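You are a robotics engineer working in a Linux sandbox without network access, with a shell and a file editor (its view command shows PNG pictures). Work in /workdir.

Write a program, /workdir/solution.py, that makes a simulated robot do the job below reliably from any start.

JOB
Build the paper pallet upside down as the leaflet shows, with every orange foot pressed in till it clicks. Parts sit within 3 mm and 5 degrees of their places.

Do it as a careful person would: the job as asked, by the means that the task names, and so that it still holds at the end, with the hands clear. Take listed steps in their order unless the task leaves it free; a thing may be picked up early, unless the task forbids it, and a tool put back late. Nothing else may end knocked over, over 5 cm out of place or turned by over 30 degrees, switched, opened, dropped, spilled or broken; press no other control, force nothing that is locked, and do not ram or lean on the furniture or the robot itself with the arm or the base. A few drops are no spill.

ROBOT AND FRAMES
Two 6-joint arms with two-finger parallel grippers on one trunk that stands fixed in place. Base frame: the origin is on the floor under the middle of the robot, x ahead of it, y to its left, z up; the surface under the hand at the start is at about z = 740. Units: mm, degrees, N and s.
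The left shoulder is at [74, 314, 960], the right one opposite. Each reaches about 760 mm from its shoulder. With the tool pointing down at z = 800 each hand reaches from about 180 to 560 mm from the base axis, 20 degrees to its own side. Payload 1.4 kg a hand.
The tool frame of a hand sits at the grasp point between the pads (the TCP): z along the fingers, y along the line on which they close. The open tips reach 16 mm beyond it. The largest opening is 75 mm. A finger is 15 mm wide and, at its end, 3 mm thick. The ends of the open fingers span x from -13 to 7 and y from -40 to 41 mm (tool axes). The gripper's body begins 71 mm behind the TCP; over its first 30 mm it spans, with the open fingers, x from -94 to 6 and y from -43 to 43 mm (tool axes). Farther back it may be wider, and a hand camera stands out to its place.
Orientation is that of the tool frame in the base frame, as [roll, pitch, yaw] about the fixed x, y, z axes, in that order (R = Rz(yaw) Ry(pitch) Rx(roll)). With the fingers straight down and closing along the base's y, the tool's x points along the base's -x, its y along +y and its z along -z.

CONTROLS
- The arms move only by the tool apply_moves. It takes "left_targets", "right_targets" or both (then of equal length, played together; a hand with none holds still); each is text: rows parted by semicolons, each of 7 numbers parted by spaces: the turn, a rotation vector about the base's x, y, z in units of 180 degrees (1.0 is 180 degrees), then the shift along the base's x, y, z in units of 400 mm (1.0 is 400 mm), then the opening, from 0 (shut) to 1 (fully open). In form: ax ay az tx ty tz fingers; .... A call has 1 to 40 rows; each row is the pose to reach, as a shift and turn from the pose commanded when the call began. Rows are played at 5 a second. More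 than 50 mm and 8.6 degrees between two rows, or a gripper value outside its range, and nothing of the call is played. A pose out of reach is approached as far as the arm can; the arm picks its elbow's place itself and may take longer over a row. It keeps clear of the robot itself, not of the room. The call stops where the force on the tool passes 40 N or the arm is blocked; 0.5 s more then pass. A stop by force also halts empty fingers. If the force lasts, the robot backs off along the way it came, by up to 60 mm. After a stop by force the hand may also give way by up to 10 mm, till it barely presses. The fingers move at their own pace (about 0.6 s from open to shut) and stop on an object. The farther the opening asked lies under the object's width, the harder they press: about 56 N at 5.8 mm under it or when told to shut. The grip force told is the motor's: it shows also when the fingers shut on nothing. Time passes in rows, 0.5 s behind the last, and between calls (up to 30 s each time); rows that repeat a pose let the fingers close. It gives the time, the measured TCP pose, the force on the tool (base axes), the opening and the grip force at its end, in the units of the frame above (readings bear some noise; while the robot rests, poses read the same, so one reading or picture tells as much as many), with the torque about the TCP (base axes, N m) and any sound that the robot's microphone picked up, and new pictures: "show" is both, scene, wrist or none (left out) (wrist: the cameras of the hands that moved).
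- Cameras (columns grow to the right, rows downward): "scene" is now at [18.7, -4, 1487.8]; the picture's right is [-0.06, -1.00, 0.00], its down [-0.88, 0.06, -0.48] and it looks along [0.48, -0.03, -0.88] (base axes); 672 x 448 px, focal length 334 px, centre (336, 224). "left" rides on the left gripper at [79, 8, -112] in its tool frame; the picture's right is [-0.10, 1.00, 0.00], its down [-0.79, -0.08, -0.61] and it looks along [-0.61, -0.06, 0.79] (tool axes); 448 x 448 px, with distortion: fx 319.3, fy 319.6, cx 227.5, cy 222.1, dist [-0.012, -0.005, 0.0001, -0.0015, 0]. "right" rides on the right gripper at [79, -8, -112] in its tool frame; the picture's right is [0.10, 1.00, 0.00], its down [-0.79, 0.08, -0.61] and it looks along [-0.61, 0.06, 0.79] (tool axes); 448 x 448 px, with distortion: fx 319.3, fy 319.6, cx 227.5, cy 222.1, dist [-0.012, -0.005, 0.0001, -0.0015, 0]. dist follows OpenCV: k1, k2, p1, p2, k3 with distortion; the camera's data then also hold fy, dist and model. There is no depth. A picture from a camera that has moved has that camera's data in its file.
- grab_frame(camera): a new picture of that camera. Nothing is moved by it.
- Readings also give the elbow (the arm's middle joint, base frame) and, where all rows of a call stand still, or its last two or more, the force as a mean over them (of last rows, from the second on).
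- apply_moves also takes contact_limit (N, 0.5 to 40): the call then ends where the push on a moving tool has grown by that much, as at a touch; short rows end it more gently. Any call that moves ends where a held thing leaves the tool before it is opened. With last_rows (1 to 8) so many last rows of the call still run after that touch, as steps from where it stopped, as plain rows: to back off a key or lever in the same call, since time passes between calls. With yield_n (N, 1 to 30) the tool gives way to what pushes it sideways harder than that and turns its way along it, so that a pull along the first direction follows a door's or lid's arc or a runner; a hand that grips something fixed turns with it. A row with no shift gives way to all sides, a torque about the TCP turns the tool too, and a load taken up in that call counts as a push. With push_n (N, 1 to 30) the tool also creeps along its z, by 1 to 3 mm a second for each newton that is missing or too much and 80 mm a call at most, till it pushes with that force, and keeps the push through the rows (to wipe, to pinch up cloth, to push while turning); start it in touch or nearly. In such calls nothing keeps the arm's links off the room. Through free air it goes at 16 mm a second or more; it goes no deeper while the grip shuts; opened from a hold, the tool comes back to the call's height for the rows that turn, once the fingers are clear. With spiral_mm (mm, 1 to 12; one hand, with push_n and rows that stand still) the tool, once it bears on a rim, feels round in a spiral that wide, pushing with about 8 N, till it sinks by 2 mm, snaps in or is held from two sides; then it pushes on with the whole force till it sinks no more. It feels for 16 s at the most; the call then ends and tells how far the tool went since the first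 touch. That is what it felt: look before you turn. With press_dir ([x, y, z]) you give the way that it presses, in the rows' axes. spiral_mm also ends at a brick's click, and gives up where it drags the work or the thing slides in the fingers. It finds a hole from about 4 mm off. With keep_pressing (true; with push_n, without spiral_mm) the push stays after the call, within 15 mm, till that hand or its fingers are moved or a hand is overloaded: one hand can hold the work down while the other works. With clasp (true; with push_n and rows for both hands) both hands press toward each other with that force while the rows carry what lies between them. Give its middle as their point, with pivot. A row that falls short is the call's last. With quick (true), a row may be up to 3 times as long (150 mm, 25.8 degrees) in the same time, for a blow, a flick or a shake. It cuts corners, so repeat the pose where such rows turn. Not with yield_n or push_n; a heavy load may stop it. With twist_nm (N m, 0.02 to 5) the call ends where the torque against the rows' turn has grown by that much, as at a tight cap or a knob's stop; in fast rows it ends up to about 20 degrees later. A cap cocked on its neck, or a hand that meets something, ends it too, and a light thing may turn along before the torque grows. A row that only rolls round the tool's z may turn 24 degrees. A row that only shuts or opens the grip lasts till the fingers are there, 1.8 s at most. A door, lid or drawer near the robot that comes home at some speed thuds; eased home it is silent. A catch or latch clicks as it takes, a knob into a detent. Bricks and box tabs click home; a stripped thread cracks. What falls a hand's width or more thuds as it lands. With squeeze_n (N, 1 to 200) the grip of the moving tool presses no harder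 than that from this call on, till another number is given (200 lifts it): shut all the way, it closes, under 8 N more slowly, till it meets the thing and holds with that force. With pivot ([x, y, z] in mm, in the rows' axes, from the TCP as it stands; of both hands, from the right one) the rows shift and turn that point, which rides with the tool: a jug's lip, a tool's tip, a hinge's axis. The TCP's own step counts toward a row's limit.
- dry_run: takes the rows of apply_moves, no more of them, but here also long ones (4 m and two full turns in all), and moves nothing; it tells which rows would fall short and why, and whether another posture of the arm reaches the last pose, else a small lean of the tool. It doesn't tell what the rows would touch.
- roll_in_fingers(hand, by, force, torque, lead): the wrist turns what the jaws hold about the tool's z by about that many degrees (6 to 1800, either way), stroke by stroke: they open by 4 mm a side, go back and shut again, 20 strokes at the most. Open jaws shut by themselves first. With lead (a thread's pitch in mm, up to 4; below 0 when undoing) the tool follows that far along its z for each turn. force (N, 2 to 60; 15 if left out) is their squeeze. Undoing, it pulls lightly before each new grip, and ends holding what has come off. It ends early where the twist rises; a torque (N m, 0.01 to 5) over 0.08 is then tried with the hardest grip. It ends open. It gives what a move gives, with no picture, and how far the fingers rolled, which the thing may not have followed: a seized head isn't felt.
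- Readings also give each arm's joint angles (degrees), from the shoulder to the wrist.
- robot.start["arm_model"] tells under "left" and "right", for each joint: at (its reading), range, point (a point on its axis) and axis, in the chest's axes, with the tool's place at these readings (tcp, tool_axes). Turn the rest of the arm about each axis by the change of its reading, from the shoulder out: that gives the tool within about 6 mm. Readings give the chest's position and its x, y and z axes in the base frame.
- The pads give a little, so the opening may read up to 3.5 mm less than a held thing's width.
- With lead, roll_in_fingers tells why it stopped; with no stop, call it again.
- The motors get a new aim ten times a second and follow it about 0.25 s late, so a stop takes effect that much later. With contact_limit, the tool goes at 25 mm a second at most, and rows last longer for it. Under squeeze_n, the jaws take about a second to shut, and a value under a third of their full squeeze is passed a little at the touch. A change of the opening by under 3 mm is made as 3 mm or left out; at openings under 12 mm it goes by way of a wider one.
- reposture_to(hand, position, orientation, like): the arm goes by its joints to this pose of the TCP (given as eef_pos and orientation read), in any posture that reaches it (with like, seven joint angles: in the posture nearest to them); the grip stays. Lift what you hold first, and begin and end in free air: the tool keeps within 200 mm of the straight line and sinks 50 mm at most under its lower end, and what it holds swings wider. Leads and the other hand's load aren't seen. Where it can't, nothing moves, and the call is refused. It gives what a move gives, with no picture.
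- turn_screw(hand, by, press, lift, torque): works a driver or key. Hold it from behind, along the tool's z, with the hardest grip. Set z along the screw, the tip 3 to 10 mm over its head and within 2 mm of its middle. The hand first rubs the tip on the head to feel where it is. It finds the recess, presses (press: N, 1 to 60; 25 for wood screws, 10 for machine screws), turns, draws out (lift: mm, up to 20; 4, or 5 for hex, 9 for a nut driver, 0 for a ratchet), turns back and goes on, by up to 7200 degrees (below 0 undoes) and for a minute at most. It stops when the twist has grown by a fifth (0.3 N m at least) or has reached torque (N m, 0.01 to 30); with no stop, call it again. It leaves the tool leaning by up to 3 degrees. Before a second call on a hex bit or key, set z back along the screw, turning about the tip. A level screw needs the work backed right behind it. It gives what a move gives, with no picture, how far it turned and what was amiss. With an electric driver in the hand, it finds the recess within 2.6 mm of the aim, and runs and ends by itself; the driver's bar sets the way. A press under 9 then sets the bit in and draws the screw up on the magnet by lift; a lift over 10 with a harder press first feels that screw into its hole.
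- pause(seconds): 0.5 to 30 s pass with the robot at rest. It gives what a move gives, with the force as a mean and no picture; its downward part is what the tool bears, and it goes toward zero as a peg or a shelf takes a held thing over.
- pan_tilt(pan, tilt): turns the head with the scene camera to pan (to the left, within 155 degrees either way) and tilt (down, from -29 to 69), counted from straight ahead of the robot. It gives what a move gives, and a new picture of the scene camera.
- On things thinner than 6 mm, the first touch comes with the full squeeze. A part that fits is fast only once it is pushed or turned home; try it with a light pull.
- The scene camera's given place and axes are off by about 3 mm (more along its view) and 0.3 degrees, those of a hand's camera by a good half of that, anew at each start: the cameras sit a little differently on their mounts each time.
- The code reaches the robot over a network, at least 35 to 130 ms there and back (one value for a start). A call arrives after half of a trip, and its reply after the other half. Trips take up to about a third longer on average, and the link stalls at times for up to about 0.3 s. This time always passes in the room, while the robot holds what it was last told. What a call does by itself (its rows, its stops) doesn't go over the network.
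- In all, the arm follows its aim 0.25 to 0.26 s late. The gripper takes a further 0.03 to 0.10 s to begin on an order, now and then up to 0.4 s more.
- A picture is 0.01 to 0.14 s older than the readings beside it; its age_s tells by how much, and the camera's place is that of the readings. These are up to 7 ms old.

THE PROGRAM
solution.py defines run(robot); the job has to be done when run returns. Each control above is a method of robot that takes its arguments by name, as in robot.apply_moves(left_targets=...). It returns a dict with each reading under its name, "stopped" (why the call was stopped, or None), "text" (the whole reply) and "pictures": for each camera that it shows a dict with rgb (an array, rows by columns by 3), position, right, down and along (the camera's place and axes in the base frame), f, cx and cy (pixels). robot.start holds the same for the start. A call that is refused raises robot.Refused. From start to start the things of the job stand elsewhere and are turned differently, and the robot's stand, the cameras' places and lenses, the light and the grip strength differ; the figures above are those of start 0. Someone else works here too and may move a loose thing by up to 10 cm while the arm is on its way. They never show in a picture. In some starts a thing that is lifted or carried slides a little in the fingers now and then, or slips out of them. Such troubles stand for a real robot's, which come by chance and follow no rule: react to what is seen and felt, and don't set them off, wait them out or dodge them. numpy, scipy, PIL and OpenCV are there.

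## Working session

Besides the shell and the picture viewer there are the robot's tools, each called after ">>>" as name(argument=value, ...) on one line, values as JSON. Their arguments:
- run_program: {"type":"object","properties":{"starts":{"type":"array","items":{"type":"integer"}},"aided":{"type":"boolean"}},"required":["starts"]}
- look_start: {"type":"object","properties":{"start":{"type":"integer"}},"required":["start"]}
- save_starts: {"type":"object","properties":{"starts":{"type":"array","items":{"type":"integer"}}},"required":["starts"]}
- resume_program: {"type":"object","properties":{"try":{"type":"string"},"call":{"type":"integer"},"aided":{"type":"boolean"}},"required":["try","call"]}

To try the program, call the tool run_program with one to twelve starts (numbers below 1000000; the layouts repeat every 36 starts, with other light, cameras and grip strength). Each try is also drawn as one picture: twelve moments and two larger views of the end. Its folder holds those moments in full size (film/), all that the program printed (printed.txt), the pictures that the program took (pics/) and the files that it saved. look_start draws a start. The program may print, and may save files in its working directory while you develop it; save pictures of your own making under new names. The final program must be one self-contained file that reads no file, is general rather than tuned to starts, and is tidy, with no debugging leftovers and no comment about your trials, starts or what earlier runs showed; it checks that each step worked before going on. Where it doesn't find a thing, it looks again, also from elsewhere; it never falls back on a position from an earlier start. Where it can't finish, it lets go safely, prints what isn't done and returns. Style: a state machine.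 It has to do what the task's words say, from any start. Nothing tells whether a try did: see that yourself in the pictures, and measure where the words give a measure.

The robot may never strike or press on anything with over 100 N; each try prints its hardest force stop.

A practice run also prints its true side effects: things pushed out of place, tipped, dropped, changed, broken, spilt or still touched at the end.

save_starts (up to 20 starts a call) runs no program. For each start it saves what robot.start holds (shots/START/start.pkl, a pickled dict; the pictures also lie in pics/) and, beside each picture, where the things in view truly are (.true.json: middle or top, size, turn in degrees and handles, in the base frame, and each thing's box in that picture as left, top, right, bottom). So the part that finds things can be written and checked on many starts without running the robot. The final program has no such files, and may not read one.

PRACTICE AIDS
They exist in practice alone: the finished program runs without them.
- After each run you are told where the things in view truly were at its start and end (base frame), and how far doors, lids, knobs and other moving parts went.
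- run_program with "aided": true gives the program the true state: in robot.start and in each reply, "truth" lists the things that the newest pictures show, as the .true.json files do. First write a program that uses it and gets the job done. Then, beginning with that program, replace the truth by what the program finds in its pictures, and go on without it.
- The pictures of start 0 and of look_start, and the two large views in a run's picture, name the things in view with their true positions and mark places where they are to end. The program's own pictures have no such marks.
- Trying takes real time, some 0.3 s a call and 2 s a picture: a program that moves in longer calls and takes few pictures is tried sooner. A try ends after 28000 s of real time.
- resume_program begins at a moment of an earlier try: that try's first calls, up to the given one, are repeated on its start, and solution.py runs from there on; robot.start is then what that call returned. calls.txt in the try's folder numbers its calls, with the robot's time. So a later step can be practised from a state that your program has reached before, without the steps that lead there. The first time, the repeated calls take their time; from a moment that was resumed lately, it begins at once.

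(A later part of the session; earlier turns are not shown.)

>>> run_program(starts=[3,5,7,10,11,13,16,17,19,20,21,22], aided=true)

```text
start 3: the program ran to its end; ended at 537 s after 250 calls; force stops 0; side effects: none; picture: runs/024_start3/film.png
truly, at the start (base frame, mm): pallet deck middle [443.0, 127.0, 750.0], turned -94.0 degrees; pallet core middle [315.0, 396.0, 770.0], turned 161.0 degrees; pallet core middle [318.0, 526.0, 770.0], turned -128.0 degrees; pallet core middle [526.0, 554.0, 770.0], turned 146.0 degrees; pallet core middle [408.0, 672.0, 770.0], turned 113.0 degrees; pallet core middle [570.0, 676.0, 770.0], turned -161.0 degrees; pallet core middle [428.0, 434.0, 770.0], turned 5.0 degrees; pallet runner middle [467.0, -142.0, 748.0], turned -90.0 degrees; pallet runner middle [508.0, -239.0, 748.0], turned -89.0 degrees; pallet runner middle [583.0, -360.0, 748.0], turned 84.0 degrees; pallet foot middle [537.0, 396.0, 761.0], turned 10.0 degrees; pallet foot middle [536.0, 468.0, 781.0], turned -90.0 degrees; pallet foot middle [701.0, 404.0, 761.0], turned -94.0 degrees; pallet foot middle [402.0, 548.0, 761.0], turned 149.0 degrees; pallet foot middle [681.0, 558.0, 761.0], turned 42.0 degrees; pallet foot middle [608.0, 474.0, 781.0], turned -110.0 degrees
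truly, at the end (base frame, mm): pallet deck middle [443.0, 128.0, 750.0], turned -94.0 degrees; pallet core middle [345.0, 295.0, 780.0], turned 140.0 degrees; pallet core middle [334.0, 136.0, 780.0], turned -31.0 degrees; pallet core middle [553.0, 120.0, 780.0], turned 62.0 degrees; pallet core middle [564.0, 280.0, 780.0], turned 65.0 degrees; pallet core middle [538.0, -9.0, 781.0], turned 177.0 degrees; pallet core middle [322.0, -24.0, 780.0], turned -65.0 degrees; pallet runner middle [455.0, 288.0, 812.0], turned -94.0 degrees; pallet runner middle [508.0, -239.0, 748.0], turned -89.0 degrees; pallet runner middle [583.0, -360.0, 748.0], turned 84.0 degrees; pallet foot middle [537.0, 396.0, 761.0], turned 10.0 degrees; pallet foot middle [536.0, 468.0, 781.0], turned -90.0 degrees; pallet foot middle [701.0, 404.0, 761.0], turned -94.0 degrees; pallet foot middle [402.0, 548.0, 761.0], turned 149.0 degrees; pallet foot middle [681.0, 558.0, 761.0], turned 42.0 degrees; pallet foot middle [608.0, 474.0, 781.0], turned -110.0 degrees
Trouble: a core is not where it was
Trouble: a core is not where it was
Trouble: a core is not where it was
Trouble: a core is not where it was
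Trouble: a core is not where it was
Trouble: a core is not where it was
Trouble: a core is not where it was
Trouble: a core is not where it was
Trouble: the fingers missed a core
Trouble: a core is not where it was
Trouble: a core is not where it was
Trouble: a core is not where it was
Not done: 1 of the core parts not in place, 2 of the runner parts not in place, 6 of the foot parts not in place, 6 feet not clicked in
calls 250 robot s 536.9 real s 318 cpu 32

start 5: the program ran to its end; ended at 1048 s after 569 calls; force stops 0; side effects: none; picture: runs/024_start5/film.png
truly, at the start (base frame, mm): pallet deck middle [363.0, -90.0, 750.0], turned -88.0 degrees; pallet core middle [309.0, 296.0, 770.0], turned -168.0 degrees; pallet core middle [211.0, 273.0, 770.0], turned -22.0 degrees; pallet core middle [481.0, 168.0, 770.0], turned 169.0 degrees; pallet core middle [237.0, 203.0, 770.0], turned 94.0 degrees; pallet core middle [383.0, 201.0, 770.0], turned -2.0 degrees; pallet core middle [243.0, 352.0, 770.0], turned 85.0 degrees; pallet runner middle [401.0, -346.0, 748.0], turned -87.0 degrees; pallet runner middle [382.0, -449.0, 748.0], turned -88.0 degrees; pallet foot middle [571.0, 43.0, 761.0], turned -172.0 degrees; pallet foot middle [544.0, 313.0, 761.0], turned -8.0 degrees; pallet foot middle [444.0, 302.0, 761.0], turned 59.0 degrees; pallet foot middle [546.0, 208.0, 761.0], turned 159.0 degrees; pallet foot middle [359.0, 467.0, 761.0], turned 103.0 degrees; pallet foot middle [487.0, 417.0, 761.0], turned -20.0 degrees
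truly, at the end (base frame, mm): pallet deck middle [363.0, -90.0, 750.0], turned -88.0 degrees; pallet core middle [249.0, 67.0, 780.0], turned -169.0 degrees; pallet core middle [258.0, -254.0, 780.0], turned -64.0 degrees; pallet core middle [468.0, 74.0, 780.0], turned 146.0 degrees; pallet core middle [253.0, -94.0, 780.0], turned -49.0 degrees; pallet core middle [473.0, -86.0, 780.0], turned -44.0 degrees; pallet runner middle [363.0, -89.0, 812.0], turned -88.0 degrees; pallet runner middle [359.0, 71.0, 812.0], turned -88.0 degrees; pallet runner middle [368.0, -250.0, 812.0], turned 92.0 degrees; pallet foot middle [473.0, -86.0, 791.0], turned 169.0 degrees; pallet foot middle [248.0, 67.0, 791.0], turned 118.0 degrees; pallet foot middle [253.0, -93.0, 791.0], turned 76.0 degrees; pallet foot middle [478.0, -246.0, 791.0], turned 79.0 degrees; pallet foot middle [258.0, -253.0, 791.0], turned 76.0 degrees; pallet foot middle [468.0, 74.0, 791.0], turned -15.0 degrees
Trouble: the right arm stopped: stopped in row 6 (right hand): the held thing left the tool; the commanded pose is now the measured one
Trouble: the fingers missed a foot
The pallet is built, and all six feet clicked.
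calls 569 robot s 1047.9 real s 665 cpu 46

start 7: the program ran to its end; ended at 891 s after 482 calls; force stops 0; side effects: none; picture: runs/024_start7/film.png
truly, at the start (base frame, mm): pallet deck middle [434.0, -90.0, 750.0], turned -88.0 degrees; pallet core middle [310.0, 292.0, 770.0], turned -27.0 degrees; pallet core middle [389.0, 330.0, 770.0], turned -112.0 degrees; pallet core middle [326.0, 440.0, 770.0], turned -24.0 degrees; pallet core middle [444.0, 156.0, 770.0], turned 97.0 degrees; pallet core middle [434.0, 254.0, 770.0], turned -80.0 degrees; pallet core middle [326.0, 162.0, 770.0], turned -158.0 degrees; pallet runner middle [471.0, -347.0, 748.0], turned -87.0 degrees; pallet runner middle [502.0, -434.0, 748.0], turned -89.0 degrees; pallet foot middle [648.0, 198.0, 761.0], turned -85.0 degrees; pallet foot middle [530.0, 280.0, 781.0], turned -98.0 degrees; pallet foot middle [438.0, 441.0, 761.0], turned -126.0 degrees; pallet foot middle [559.0, 196.0, 761.0], turned 45.0 degrees; pallet foot middle [536.0, 399.0, 761.0], turned -82.0 degrees
truly, at the end (base frame, mm): pallet deck middle [434.0, -90.0, 750.0], turned -88.0 degrees; pallet core middle [329.0, -252.0, 780.0], turned -141.0 degrees; pallet core middle [325.0, -92.0, 780.0], turned -138.0 degrees; pallet core middle [540.0, 74.0, 780.0], turned -136.0 degrees; pallet core middle [320.0, 68.0, 780.0], turned -174.0 degrees; pallet runner middle [431.0, 70.0, 812.0], turned -88.0 degrees; pallet runner middle [435.0, -89.0, 812.0], turned -88.0 degrees; pallet runner middle [439.0, -250.0, 812.0], turned -89.0 degrees; pallet foot middle [324.0, -92.0, 791.0], turned 139.0 degrees; pallet foot middle [320.0, 67.0, 791.0], turned -122.0 degrees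; pallet foot middle [548.0, -247.0, 791.0], turned 28.0 degrees; pallet foot middle [328.0, -252.0, 791.0], turned -136.0 degrees; pallet foot middle [540.0, 73.0, 791.0], turned -172.0 degrees; pallet foot middle [544.0, -87.0, 791.0], turned 109.0 degrees
Trouble: a core is gone from before the fingers
The pallet is built, and all six feet clicked.
calls 482 robot s 891.0 real s 549 cpu 35

start 10: the program ran to its end; ended at 347 s after 171 calls; force stops 13, the hardest at 40 N; side effects: none; picture: runs/024_start10/film.png
truly, at the start (base frame, mm): pallet deck middle [504.0, 17.0, 750.0], turned -90.0 degrees; pallet core middle [577.0, 345.0, 770.0], turned -130.0 degrees; pallet core middle [303.0, 178.0, 770.0], turned -177.0 degrees; pallet core middle [349.0, 444.0, 770.0], turned -23.0 degrees; pallet core middle [362.0, 356.0, 770.0], turned 12.0 degrees; pallet core middle [784.0, 305.0, 770.0], turned -1.0 degrees; pallet core middle [351.0, 539.0, 770.0], turned 95.0 degrees; pallet runner middle [475.0, -241.0, 748.0], turned -86.0 degrees; pallet runner middle [517.0, -341.0, 748.0], turned -91.0 degrees; pallet foot middle [565.0, 432.0, 761.0], turned 123.0 degrees; pallet foot middle [438.0, 489.0, 761.0], turned -124.0 degrees; pallet foot middle [723.0, 503.0, 761.0], turned 44.0 degrees; pallet foot middle [638.0, 279.0, 761.0], turned 70.0 degrees; pallet foot middle [546.0, 561.0, 761.0], turned 126.0 degrees; pallet foot middle [465.0, 325.0, 761.0], turned -178.0 degrees
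truly, at the end (base frame, mm): pallet deck middle [503.0, 17.0, 750.0], turned -90.0 degrees; pallet core middle [613.0, 17.0, 780.0], turned -127.0 degrees; pallet core middle [395.0, 177.0, 780.0], turned -147.0 degrees; pallet core middle [614.0, 177.0, 780.0], turned -2.0 degrees; pallet core middle [394.0, 18.0, 780.0], turned 142.0 degrees; pallet core middle [357.0, 560.0, 761.0], turned -111.0 degrees; pallet core middle [393.0, -142.0, 780.0], turned 50.0 degrees; pallet runner middle [475.0, -241.0, 748.0], turned -86.0 degrees; pallet runner middle [517.0, -341.0, 748.0], turned -91.0 degrees; pallet runner middle [436.0, -437.0, 748.0], turned -94.0 degrees; pallet foot middle [565.0, 432.0, 761.0], turned 123.0 degrees; pallet foot middle [438.0, 489.0, 761.0], turned -124.0 degrees; pallet foot middle [723.0, 503.0, 761.0], turned 44.0 degrees; pallet foot middle [639.0, 254.0, 761.0], turned -79.0 degrees; pallet foot middle [546.0, 561.0, 761.0], turned 126.0 degrees; pallet foot middle [465.0, 325.0, 761.0], turned -178.0 degrees
 pose is now the measured one
Trouble: the left arm stopped: stopped in row 5 (left hand): the force on the tool passed its limit at 40 N (the readings are from after the stop); the commanded pose is now the measured one
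Trouble: the left arm stopped: stopped in row 5 (left hand): the force on the tool passed its limit at 40 N (the readings are from after the stop); the commanded pose is now the measured one
Trouble: the left arm stopped: stopped in row 5 (left hand): the force on the tool passed its limit at 40 N (the readings are from after the stop); the commanded pose is now the measured one
Trouble: the left arm stopped: stopped in row 5 (left hand): the force on the tool passed its limit at 40 N (the readings are from after the stop); the commanded pose is now the measured one
Trouble: the left arm stopped: stopped in row 6 (left hand): the force on the tool passed its limit at 40 N (the readings are from after the stop); the commanded pose is now the measured one
Trouble: the left arm stopped: stopped in row 5 (left hand): the force on the tool passed its limit at 40 N (the readings are from after the stop); the commanded pose is now the measured one
Trouble: the left arm stopped: stopped in row 4 (left hand): the force on the tool passed its limit at 40 N (the readings are from after the stop); the commanded pose is now the measured one
Trouble: the left arm stopped: stopped in row 5 (left hand): the force on the tool passed its limit at 40 N (the readings are from after the stop); the commanded pose is now the measured one
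Trouble: the left arm stopped: stopped in row 5 (left hand): the force on the tool passed its limit at 40 N (the readings are from after the stop); the commanded pose is now the measured one
Trouble: the left arm stopped: stopped in row 5 (left hand): the force on the tool passed its limit at 40 N (the readings are from after the stop); the commanded pose is now the measured one
Trouble: the left arm stopped: stopped in row 3 (left hand): the force on the tool passed its limit at 40 N (the readings are from after the stop); the commanded pose is now the measured one
Trouble: the left arm stopped: stopped in row 5 (left hand): the force on the tool passed its limit at 40 N (the readings are from after the stop); the commanded pose is now the measured one
Not done: 1 of the core parts not in place, 3 of the runner parts not in place, 6 of the foot parts not in place, 6 feet not clicked in
calls 171 robot s 346.8 real s 215 cpu 12

start 11: the program ran to its end; ended at 1115 s after 615 calls; force stops 0; side effects: none; picture: runs/024_start11/film.png
truly, at the start (base frame, mm): pallet deck middle [408.0, -40.0, 750.0], turned -88.0 degrees; pallet core middle [331.0, 402.0, 770.0], turned -96.0 degrees; pallet core middle [495.0, 264.0, 770.0], turned 115.0 degrees; pallet core middle [302.0, 474.0, 770.0], turned 49.0 degrees; pallet core middle [348.0, 213.0, 770.0], turned -41.0 degrees; pallet core middle [261.0, 367.0, 770.0], turned -125.0 degrees; pallet core middle [276.0, 280.0, 770.0], turned -91.0 degrees; pallet runner middle [431.0, -299.0, 748.0], turned -88.0 degrees; pallet runner middle [418.0, -384.0, 748.0], turned -90.0 degrees; pallet runner middle [391.0, -541.0, 748.0], turned 116.0 degrees; pallet foot middle [376.0, 294.0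, 761.0], turned -170.0 degrees; pallet foot middle [548.0, 483.0, 761.0], turned 38.0 degrees; pallet foot middle [427.0, 431.0, 761.0], turned -107.0 degrees; pallet foot middle [580.0, 243.0, 761.0], turned -9.0 degrees; pallet foot middle [563.0, 373.0, 761.0], turned 46.0 degrees; pallet foot middle [641.0, 385.0, 761.0], turned -116.0 degrees
truly, at the end (base frame, mm): pallet deck middle [408.0, -39.0, 750.0], turned -88.0 degrees; pallet core middle [303.0, -201.0, 780.0], turned 50.0 degrees; pallet core middle [298.0, -42.0, 780.0], turned 152.0 degrees; pallet runner middle [412.0, -199.0, 812.0], turned -89.0 degrees; pallet runner middle [408.0, -39.0, 812.0], turned -88.0 degrees; pallet runner middle [403.0, 121.0, 812.0], turned 92.0 degrees; pallet foot middle [303.0, -202.0, 791.0], turned 126.0 degrees; pallet foot middle [523.0, -196.0, 791.0], turned -5.0 degrees; pallet foot middle [518.0, -36.0, 791.0], turned 153.0 degrees; pallet foot middle [298.0, -42.0, 791.0], turned -60.0 degrees; pallet foot middle [293.0, 118.0, 791.0], turned -117.0 degrees; pallet foot middle [513.0, 124.0, 791.0], turned 96.0 degrees
Trouble: a runner does not go in
Trouble: the right arm stopped: stopped in row 7 (right hand): the held thing left the tool; the commanded pose is now the measured one
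Trouble: the left arm stopped: stopped in row 1 (left hand): the held thing left the tool; the commanded pose is now the measured one
Trouble: the left arm stopped: stopped in row 6 (left hand): the held thing left the tool; the commanded pose is now the measured one
The pallet is built, and all six feet clicked.
calls 615 robot s 1114.5 real s 720 cpu 36

start 13: the program ran to its end; ended at 1101 s after 601 calls; force stops 0; side effects: none; picture: runs/024_start13/film.png
truly, at the start (base frame, mm): pallet deck middle [475.0, -30.0, 750.0], turned -90.0 degrees; pallet core middle [397.0, 411.0, 770.0], turned -84.0 degrees; pallet core middle [755.0, 394.0, 770.0], turned -30.0 degrees; pallet core middle [282.0, 151.0, 770.0], turned -4.0 degrees; pallet core middle [343.0, 221.0, 770.0], turned 71.0 degrees; pallet core middle [396.0, 322.0, 770.0], turned -137.0 degrees; pallet runner middle [493.0, -299.0, 748.0], turned -90.0 degrees; pallet runner middle [457.0, -401.0, 748.0], turned -89.0 degrees; pallet runner middle [513.0, -487.0, 748.0], turned 88.0 degrees; pallet foot middle [499.0, 225.0, 761.0], turned -38.0 degrees; pallet foot middle [511.0, 411.0, 761.0], turned 55.0 degrees; pallet foot middle [467.0, 473.0, 761.0], turned -111.0 degrees; pallet foot middle [691.0, 218.0, 761.0], turned -8.0 degrees; pallet foot middle [671.0, 308.0, 761.0], turned 102.0 degrees; pallet foot middle [550.0, 345.0, 761.0], turned 68.0 degrees
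truly, at the end (base frame, mm): pallet deck middle [473.0, -28.0, 750.0], turned -90.0 degrees; pallet core middle [584.0, -28.0, 780.0], turned -111.0 degrees; pallet runner middle [474.0, -27.0, 812.0], turned -90.0 degrees; pallet runner middle [473.0, -188.0, 812.0], turned -90.0 degrees; pallet runner middle [475.0, 132.0, 812.0], turned 90.0 degrees; pallet foot middle [364.0, 132.0, 791.0], turned 95.0 degrees; pallet foot middle [363.0, -188.0, 791.0], turned -173.0 degrees; pallet foot middle [584.0, 132.0, 791.0], turned 165.0 degrees; pallet foot middle [583.0, -28.0, 791.0], turned 163.0 degrees; pallet foot middle [583.0, -188.0, 791.0], turned -70.0 degrees; pallet foot middle [363.0, -28.0, 791.0], turned 135.0 degrees
The pallet is built, and all six feet clicked.
calls 601 robot s 1100.7 real s 692 cpu 54

start 16: the program ran to its end; ended at 980 s after 535 calls; force stops 13, the hardest at 40 N; side effects: none; picture: runs/024_start16/film.png
truly, at the start (base frame, mm): pallet deck middle [491.0, 19.0, 750.0], turned -84.0 degrees; pallet core middle [355.0, 293.0, 770.0], turned 102.0 degrees; pallet core middle [543.0, 387.0, 770.0], turned 87.0 degrees; pallet core middle [366.0, 409.0, 770.0], turned -22.0 degrees; pallet core middle [284.0, 452.0, 770.0], turned 79.0 degrees; pallet core middle [270.0, 232.0, 770.0], turned -63.0 degrees; pallet core middle [280.0, 374.0, 770.0], turned -87.0 degrees; pallet runner middle [425.0, -242.0, 748.0], turned -90.0 degrees; pallet runner middle [425.0, -323.0, 748.0], turned -87.0 degrees; pallet runner middle [539.0, -425.0, 748.0], turned -95.0 degrees; pallet foot middle [450.0, 309.0, 761.0], turned 113.0 degrees; pallet foot middle [437.0, 420.0, 781.0], turned -84.0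 degrees; pallet foot middle [730.0, 336.0, 761.0], turned -92.0 degrees; pallet foot middle [449.0, 532.0, 761.0], turned 69.0 degrees; pallet foot middle [624.0, 330.0, 761.0], turned -140.0 degrees
truly, at the end (base frame, mm): pallet deck middle [491.0, 19.0, 750.0], turned -84.0 degrees; pallet core middle [616.0, -128.0, 780.0], turned -41.0 degrees; pallet core middle [601.0, 31.0, 780.0], turned 159.0 degrees; pallet runner middle [491.0, 20.0, 812.0], turned -84.0 degrees; pallet runner middle [507.0, -139.0, 812.0], turned -84.0 degrees; pallet runner middle [475.0, 178.0, 812.0], turned -84.0 degrees; pallet foot middle [398.0, -151.0, 791.0], turned 137.0 degrees; pallet foot middle [584.0, 190.0, 791.0], turned 148.0 degrees; pallet foot middle [365.0, 167.0, 791.0], turned -145.0 degrees; pallet foot middle [616.0, -129.0, 791.0], turned -162.0 degrees; pallet foot middle [381.0, 8.0, 791.0], turned -102.0 degrees; pallet foot middle [600.0, 31.0, 791.0], turned 152.0 degrees
l passed its limit at 40 N (the readings are from after the stop); the commanded pose is now the measured one
Trouble: the right arm stopped: stopped in row 5 (right hand): the force on the tool passed its limit at 40 N (the readings are from after the stop); the commanded pose is now the measured one
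Trouble: the right arm stopped: stopped in row 5 (right hand): the force on the tool passed its limit at 40 N (the readings are from after the stop); the commanded pose is now the measured one
Trouble: the right arm stopped: stopped in row 5 (right hand): the force on the tool passed its limit at 40 N (the readings are from after the stop); the commanded pose is now the measured one
Trouble: the right arm stopped: stopped in row 5 (right hand): the force on the tool passed its limit at 40 N (the readings are from after the stop); the commanded pose is now the measured one
Trouble: the right arm stopped: stopped in row 5 (right hand): the force on the tool passed its limit at 40 N (the readings are from after the stop); the commanded pose is now the measured one
Trouble: the right arm stopped: stopped in row 5 (right hand): the force on the tool passed its limit at 40 N (the readings are from after the stop); the commanded pose is now the measured one
Trouble: the right arm stopped: stopped in row 5 (right hand): the force on the tool passed its limit at 40 N (the readings are from after the stop); the commanded pose is now the measured one
Trouble: the right arm stopped: stopped in row 4 (right hand): the force on the tool passed its limit at 40 N (the readings are from after the stop); the commanded pose is now the measured one
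Trouble: the right arm stopped: stopped in row 4 (right hand): the force on the tool passed its limit at 40 N (the readings are from after the stop); the commanded pose is now the measured one
Trouble: the right arm stopped: stopped in row 5 (right hand): the force on the tool passed its limit at 40 N (the readings are from after the stop); the commanded pose is now the measured one
Trouble: the right arm stopped: stopped in row 9 (right hand): the force on the tool passed its limit at 40 N (the readings are from after the stop); the commanded pose is now the measured one
Trouble: the right arm stopped: stopped in row 6 (right hand): the force on the tool passed its limit at 40 N (the readings are from after the stop); the commanded pose is now the measured one
Not done: 1 feet not clicked in
calls 535 robot s 979.6 real s 614 cpu 40

start 17: the program ran to its end; ended at 2457 s after 1352 calls; force stops 0; side effects: none; picture: runs/024_start17/film.png
truly, at the start (base frame, mm): pallet deck middle [447.0, 53.0, 750.0], turned -5.0 degrees; pallet core middle [469.0, 335.0, 770.0], turned -90.0 degrees; pallet core middle [223.0, 294.0, 770.0], turned -98.0 degrees; pallet core middle [298.0, 533.0, 770.0], turned -16.0 degrees; pallet core middle [391.0, 292.0, 770.0], turned -111.0 degrees; pallet core middle [521.0, 409.0, 770.0], turned 9.0 degrees; pallet core middle [306.0, 307.0, 770.0], turned -62.0 degrees; pallet runner middle [466.0, -168.0, 748.0], turned -92.0 degrees; pallet runner middle [472.0, -332.0, 748.0], turned -81.0 degrees; pallet foot middle [337.0, 415.0, 761.0], turned 94.0 degrees; pallet foot middle [634.0, 323.0, 761.0], turned 158.0 degrees; pallet foot middle [424.0, 551.0, 761.0], turned -75.0 degrees; pallet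 foot middle [648.0, 454.0, 761.0], turned -123.0 degrees; pallet foot middle [579.0, 322.0, 761.0], turned -8.0 degrees; pallet foot middle [499.0, 482.0, 761.0], turned 164.0 degrees
truly, at the end (base frame, mm): pallet deck middle [436.0, 46.0, 750.0], turned -5.0 degrees; pallet core middle [426.0, -63.0, 780.0], turned -149.0 degrees; pallet core middle [585.0, -78.0, 780.0], turned -159.0 degrees; pallet core middle [446.0, 156.0, 780.0], turned -80.0 degrees; pallet core middle [266.0, -50.0, 780.0], turned 0.0 degrees; pallet core middle [604.0, 141.0, 780.0], turned -30.0 degrees; pallet core middle [286.0, 169.0, 780.0], turned -8.0 degrees; pallet runner middle [433.0, -479.0, 748.0], turned -111.0 degrees; pallet runner middle [433.0, -211.0, 748.0], turned -70.0 degrees; pallet runner middle [447.0, -344.0, 748.0], turned 90.0 degrees; pallet foot middle [337.0, 415.0, 761.0], turned 94.0 degrees; pallet foot middle [634.0, 323.0, 761.0], turned 158.0 degrees; pallet foot middle [424.0, 551.0, 761.0], turned -75.0 degrees; pallet foot middle [648.0, 454.0, 761.0], turned -123.0 degrees; pallet foot middle [579.0, 322.0, 761.0], turned -8.0 degrees; pallet foot middle [499.0, 482.0, 761.0], turned 164.0 degrees
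Trouble: a core is not where it was
Not done: 3 of the runner parts not in place, 6 of the foot parts not in place, 6 feet not clicked in
calls 1352 robot s 2456.7 real s 1276 cpu 159

start 19: the program ran to its end; ended at 924 s after 504 calls; force stops 0; side effects: none; picture: runs/024_start19/film.png
truly, at the start (base frame, mm): pallet deck middle [473.0, -93.0, 750.0], turned -88.0 degrees; pallet core middle [555.0, 369.0, 770.0], turned 76.0 degrees; pallet core middle [355.0, 301.0, 770.0], turned 178.0 degrees; pallet core middle [275.0, 352.0, 770.0], turned 118.0 degrees; pallet core middle [345.0, 426.0, 770.0], turned 82.0 degrees; pallet core middle [671.0, 66.0, 770.0], turned -179.0 degrees; pallet core middle [332.0, 185.0, 770.0], turned 101.0 degrees; pallet runner middle [441.0, -347.0, 748.0], turned -90.0 degrees; pallet runner middle [542.0, -434.0, 748.0], turned -88.0 degrees; pallet foot middle [427.0, 200.0, 761.0], turned -21.0 degrees; pallet foot middle [626.0, 286.0, 761.0], turned 61.0 degrees; pallet foot middle [655.0, 453.0, 761.0], turned -172.0 degrees; pallet foot middle [579.0, 172.0, 781.0], turned -107.0 degrees; pallet foot middle [762.0, 357.0, 761.0], turned 155.0 degrees; pallet foot middle [446.0, 327.0, 761.0], turned -54.0 degrees
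truly, at the end (base frame, mm): pallet deck middle [472.0, -93.0, 750.0], turned -88.0 degrees; pallet core middle [578.0, 71.0, 780.0], turned 47.0 degrees; pallet core middle [363.0, -96.0, 780.0], turned 78.0 degrees; pallet core middle [367.0, -256.0, 780.0], turned 69.0 degrees; pallet core middle [358.0, 64.0, 780.0], turned 111.0 degrees; pallet runner middle [469.0, 68.0, 812.0], turned -88.0 degrees; pallet runner middle [473.0, -93.0, 812.0], turned -88.0 degrees; pallet runner middle [478.0, -253.0, 812.0], turned -88.0 degrees; pallet foot middle [587.0, -249.0, 791.0], turned 29.0 degrees; pallet foot middle [362.0, -96.0, 791.0], turned -174.0 degrees; pallet foot middle [578.0, 71.0, 791.0], turned 146.0 degrees; pallet foot middle [358.0, 64.0, 791.0], turned -132.0 degrees; pallet foot middle [582.0, -89.0, 791.0], turned 94.0 degrees; pallet foot middle [367.0, -256.0, 791.0], turned 122.0 degrees
Trouble: a core is not where it was
The pallet is built, and all six feet clicked.
calls 504 robot s 923.8 real s 582 cpu 35

start 20: the program ran to its end; ended at 958 s after 526 calls; force stops 0; side effects: none; picture: runs/024_start20/film.png
truly, at the start (base frame, mm): pallet deck middle [333.0, -87.0, 750.0], turned -88.0 degrees; pallet core middle [210.0, 242.0, 770.0], turned 25.0 degrees; pallet core middle [224.0, 317.0, 770.0], turned -86.0 degrees; pallet core middle [547.0, 329.0, 770.0], turned -131.0 degrees; pallet core middle [370.0, 466.0, 770.0], turned -48.0 degrees; pallet core middle [298.0, 299.0, 770.0], turned 28.0 degrees; pallet core middle [278.0, 472.0, 770.0], turned -110.0 degrees; pallet runner middle [348.0, -345.0, 748.0], turned -92.0 degrees; pallet runner middle [358.0, -433.0, 748.0], turned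 -94.0 degrees; pallet runner middle [359.0, -569.0, 748.0], turned -92.0 degrees; pallet foot middle [295.0, 221.0, 761.0], turned 150.0 degrees; pallet foot middle [424.0, 299.0, 761.0], turned -6.0 degrees; pallet foot middle [443.0, 394.0, 761.0], turned 118.0 degrees; pallet foot middle [494.0, 228.0, 761.0], turned -103.0 degrees; pallet foot middle [567.0, 133.0, 761.0], turned 88.0 degrees; pallet foot middle [666.0, 378.0, 761.0], turned 1.0 degrees
truly, at the end (base frame, mm): pallet deck middle [333.0, -87.0, 750.0], turned -88.0 degrees; pallet core middle [230.0, -251.0, 780.0], turned 7.0 degrees; pallet core middle [223.0, -92.0, 780.0], turned -76.0 degrees; pallet core middle [443.0, -83.0, 780.0], turned -178.0 degrees; pallet core middle [217.0, 70.0, 780.0], turned -10.0 degrees; pallet core middle [437.0, 77.0, 780.0], turned -39.0 degrees; pallet runner middle [334.0, -87.0, 812.0], turned -88.0 degrees; pallet runner middle [327.0, 73.0, 812.0], turned -88.0 degrees; pallet runner middle [340.0, -247.0, 812.0], turned -88.0 degrees; pallet foot middle [443.0, -83.0, 791.0], turned 60.0 degrees; pallet foot middle [217.0, 69.0, 791.0], turned 101.0 degrees; pallet foot middle [437.0, 77.0, 791.0], turned 103.0 degrees; pallet foot middle [449.0, -243.0, 791.0], turned -35.0 degrees; pallet foot middle [223.0, -91.0, 791.0], turned -123.0 degrees; pallet foot middle [230.0, -251.0, 791.0], turned 168.0 degrees
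Trouble: the deck is not where it was
The pallet is built, and all six feet clicked.
calls 526 robot s 957.4 real s 623 cpu 40

start 21: the program ran to its end; ended at 1099 s after 604 calls; force stops 0; side effects: none; picture: runs/024_start21/film.png
truly, at the start (base frame, mm): pallet deck middle [366.0, -92.0, 750.0], turned -88.0 degrees; pallet core middle [212.0, 180.0, 770.0], turned 68.0 degrees; pallet core middle [371.0, 273.0, 770.0], turned 60.0 degrees; pallet core middle [460.0, 230.0, 770.0], turned -14.0 degrees; pallet core middle [326.0, 197.0, 770.0], turned -34.0 degrees; pallet core middle [555.0, 445.0, 770.0], turned -101.0 degrees; pallet core middle [633.0, 370.0, 770.0], turned 31.0 degrees; pallet runner middle [376.0, -352.0, 748.0], turned -90.0 degrees; pallet runner middle [375.0, -431.0, 748.0], turned -90.0 degrees; pallet runner middle [362.0, -542.0, 748.0], turned 75.0 degrees; pallet foot middle [364.0, 438.0, 761.0], turned -129.0 degrees; pallet foot middle [595.0, 276.0, 761.0], turned 71.0 degrees; pallet foot middle [595.0, 174.0, 761.0], turned 30.0 degrees; pallet foot middle [593.0, 85.0, 761.0], turned 25.0 degrees; pallet foot middle [474.0, 341.0, 761.0], turned 100.0 degrees; pallet foot middle [226.0, 483.0, 761.0], turned 101.0 degrees
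truly, at the end (base frame, mm): pallet deck middle [368.0, -93.0, 750.0], turned -89.0 degrees; pallet core middle [261.0, -256.0, 780.0], turned 42.0 degrees; pallet core middle [481.0, -251.0, 780.0], turned 92.0 degrees; pallet core middle [478.0, -90.0, 780.0], turned -158.0 degrees; pallet core middle [474.0, 70.0, 780.0], turned 26.0 degrees; pallet runner middle [368.0, -92.0, 812.0], turned -89.0 degrees; pallet runner middle [372.0, -253.0, 812.0], turned -89.0 degrees; pallet runner middle [364.0, 68.0, 812.0], turned 92.0 degrees; pallet foot middle [478.0, -90.0, 791.0], turned 170.0 degrees; pallet foot middle [258.0, -96.0, 791.0], turned 45.0 degrees; pallet foot middle [254.0, 64.0, 791.0], turned 122.0 degrees; pallet foot middle [482.0, -250.0, 791.0], turned 176.0 degrees; pallet foot middle [473.0, 70.0, 791.0], turned 167.0 degrees; pallet foot middle [262.0, -256.0, 791.0], turned 33.0 degrees
Trouble: a core does not go in
Trouble: a core does not go in
The pallet is built, and all six feet clicked.
calls 604 robot s 1099.0 real s 732 cpu 42

start 22: the program ran to its end; ended at 1095 s after 618 calls; force stops 0; side effects: none; picture: runs/024_start22/film.png
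truly, at the start (base frame, mm): pallet deck middle [390.0, -22.0, 750.0], turned -91.0 degrees; pallet core middle [333.0, 395.0, 770.0], turned -74.0 degrees; pallet core middle [379.0, 233.0, 770.0], turned -82.0 degrees; pallet core middle [292.0, 322.0, 770.0], turned 179.0 degrees; pallet core middle [413.0, 504.0, 770.0], turned -103.0 degrees; pallet core middle [358.0, 303.0, 770.0], turned 2.0 degrees; pallet core middle [579.0, 474.0, 770.0], turned 115.0 degrees; pallet runner middle [392.0, -295.0, 748.0], turned -89.0 degrees; pallet runner middle [425.0, -381.0, 748.0], turned -90.0 degrees; pallet runner middle [395.0, -547.0, 748.0], turned 52.0 degrees; pallet foot middle [627.0, 237.0, 761.0], turned -1.0 degrees; pallet foot middle [581.0, 333.0, 761.0], turned 29.0 degrees; pallet foot middle [526.0, 252.0, 761.0], turned 104.0 degrees; pallet foot middle [458.0, 267.0, 761.0], turned 97.0 degrees; pallet foot middle [431.0, 441.0, 761.0], turned 98.0 degrees; pallet foot middle [290.0, 517.0, 761.0], turned 125.0 degrees
truly, at the end (base frame, mm): pallet deck middle [391.0, -23.0, 750.0], turned -91.0 degrees; pallet core middle [501.0, -24.0, 780.0], turned 62.0 degrees; pallet runner middle [388.0, -182.0, 812.0], turned -91.0 degrees; pallet runner middle [391.0, -22.0, 812.0], turned -91.0 degrees; pallet runner middle [394.0, 137.0, 812.0], turned 89.0 degrees; pallet foot middle [503.0, 136.0, 791.0], turned -177.0 degrees; pallet foot middle [283.0, 139.0, 791.0], turned 93.0 degrees; pallet foot middle [501.0, -24.0, 791.0], turned 110.0 degrees; pallet foot middle [281.0, -21.0, 791.0], turned -132.0 degrees; pallet foot middle [278.0, -181.0, 791.0], turned 85.0 degrees; pallet foot middle [498.0, -184.0, 791.0], turned -110.0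 degrees
Trouble: a core is gone from before the fingers
Trouble: a core does not go in
Not done: 1 feet not clicked in
calls 618 robot s 1095.3 real s 722 cpu 42
```

```bash
cd /workdir && ls runs | tail -20 && wc -l src/*.py && python dev/st.py runs/024_* 2>&1 | tail -60
```

```text
021_start0
021_start1
021_start12
021_start14
021_start18
021_start2
021_start8
021_start9
024_start10
024_start11
024_start13
024_start16
024_start17
024_start19
024_start20
024_start21
024_start22
024_start3
024_start5
024_start7
   150 src/a_geom.py
   228 src/b_arm.py
   196 src/c_parts.py
   293 src/d_view.py
   171 src/e_plan.py
   144 src/f_survey.py
   235 src/g_pallet.py
   246 src/h_planner.py
   361 src/i_hand.py
   211 src/j_job.py
  2235 total
core seats 76 hovers 169 pecks 87 rms first [4.8 3.6 4.3] later [1.5 2.1 1.8] e [ 1.1 -1.1 -0.7] +- [1.  1.3 1.4]
     -3/80 -4/80 -2/80 -1/80 7/88 -1/80 -0/80 -2/80 -2/80 -2/80 -2/81 -0/80 -0/81 -2/80 -2/80 -1/80 -0/81 1/80 -2/80 -2/80 -1/80 -1/80 -2/80 0/80 -1/80 -2/81 -2/80 -1/80 -1/81 2/83 -3/80 -2/80 -1/80 -0/80 0/80 1/80 -1/80 -3/80 -2/80 -2/81 -2/80 1/80 -1/80 -1/80 -1/81 -2/80 -0/81 4/84 10/90 10/90 7/87 9/89 5/85 9/89 1/80 0/81 -3/80 10/82 10/82 18/90 8/81 17/90 8/81 16/89 -2/80 -1/80 -2/80 -1/80 0/81 -1/80 -4/80 -2/80 -0/81 0/81 -1/80 -3/80 -1/80 -1/80 -2/80 -0/81 -2/80 0/80 -2/80 -0/80 -1/80 -2/80 -1/80
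runner seats 29 hovers 106 pecks 43 rms first [3.5 3.8 1.4] later [1.1 1.1 1. ] e [-0.6 -0.3 -0.3] +- [1.5 0.6 1. ]
     6/16 6/17 3/12 8/18 3/13 8/18 5/16 7/18 2/12 1/13 -0/13 6/15 7/18 1/12 1/13 0/13 1/12 2/14 1/13 5/16 1/13 1/13 0/12 -1/13 -1/13 -1/13 5/15 5/16 2/13 -0/14 -1/13 0/12 1/12 -1/13 6/18 1/12 -0/12 2/15 4/16 1/15 1/13 1/13 0/12
foot seats 54 hovers 108 pecks 54 rms first [1.7 2.6 1.4] later [1.2 1.3 1. ] e [-0.  -0.2  0.4] +- [0.8 0.9 0.7]
     
```

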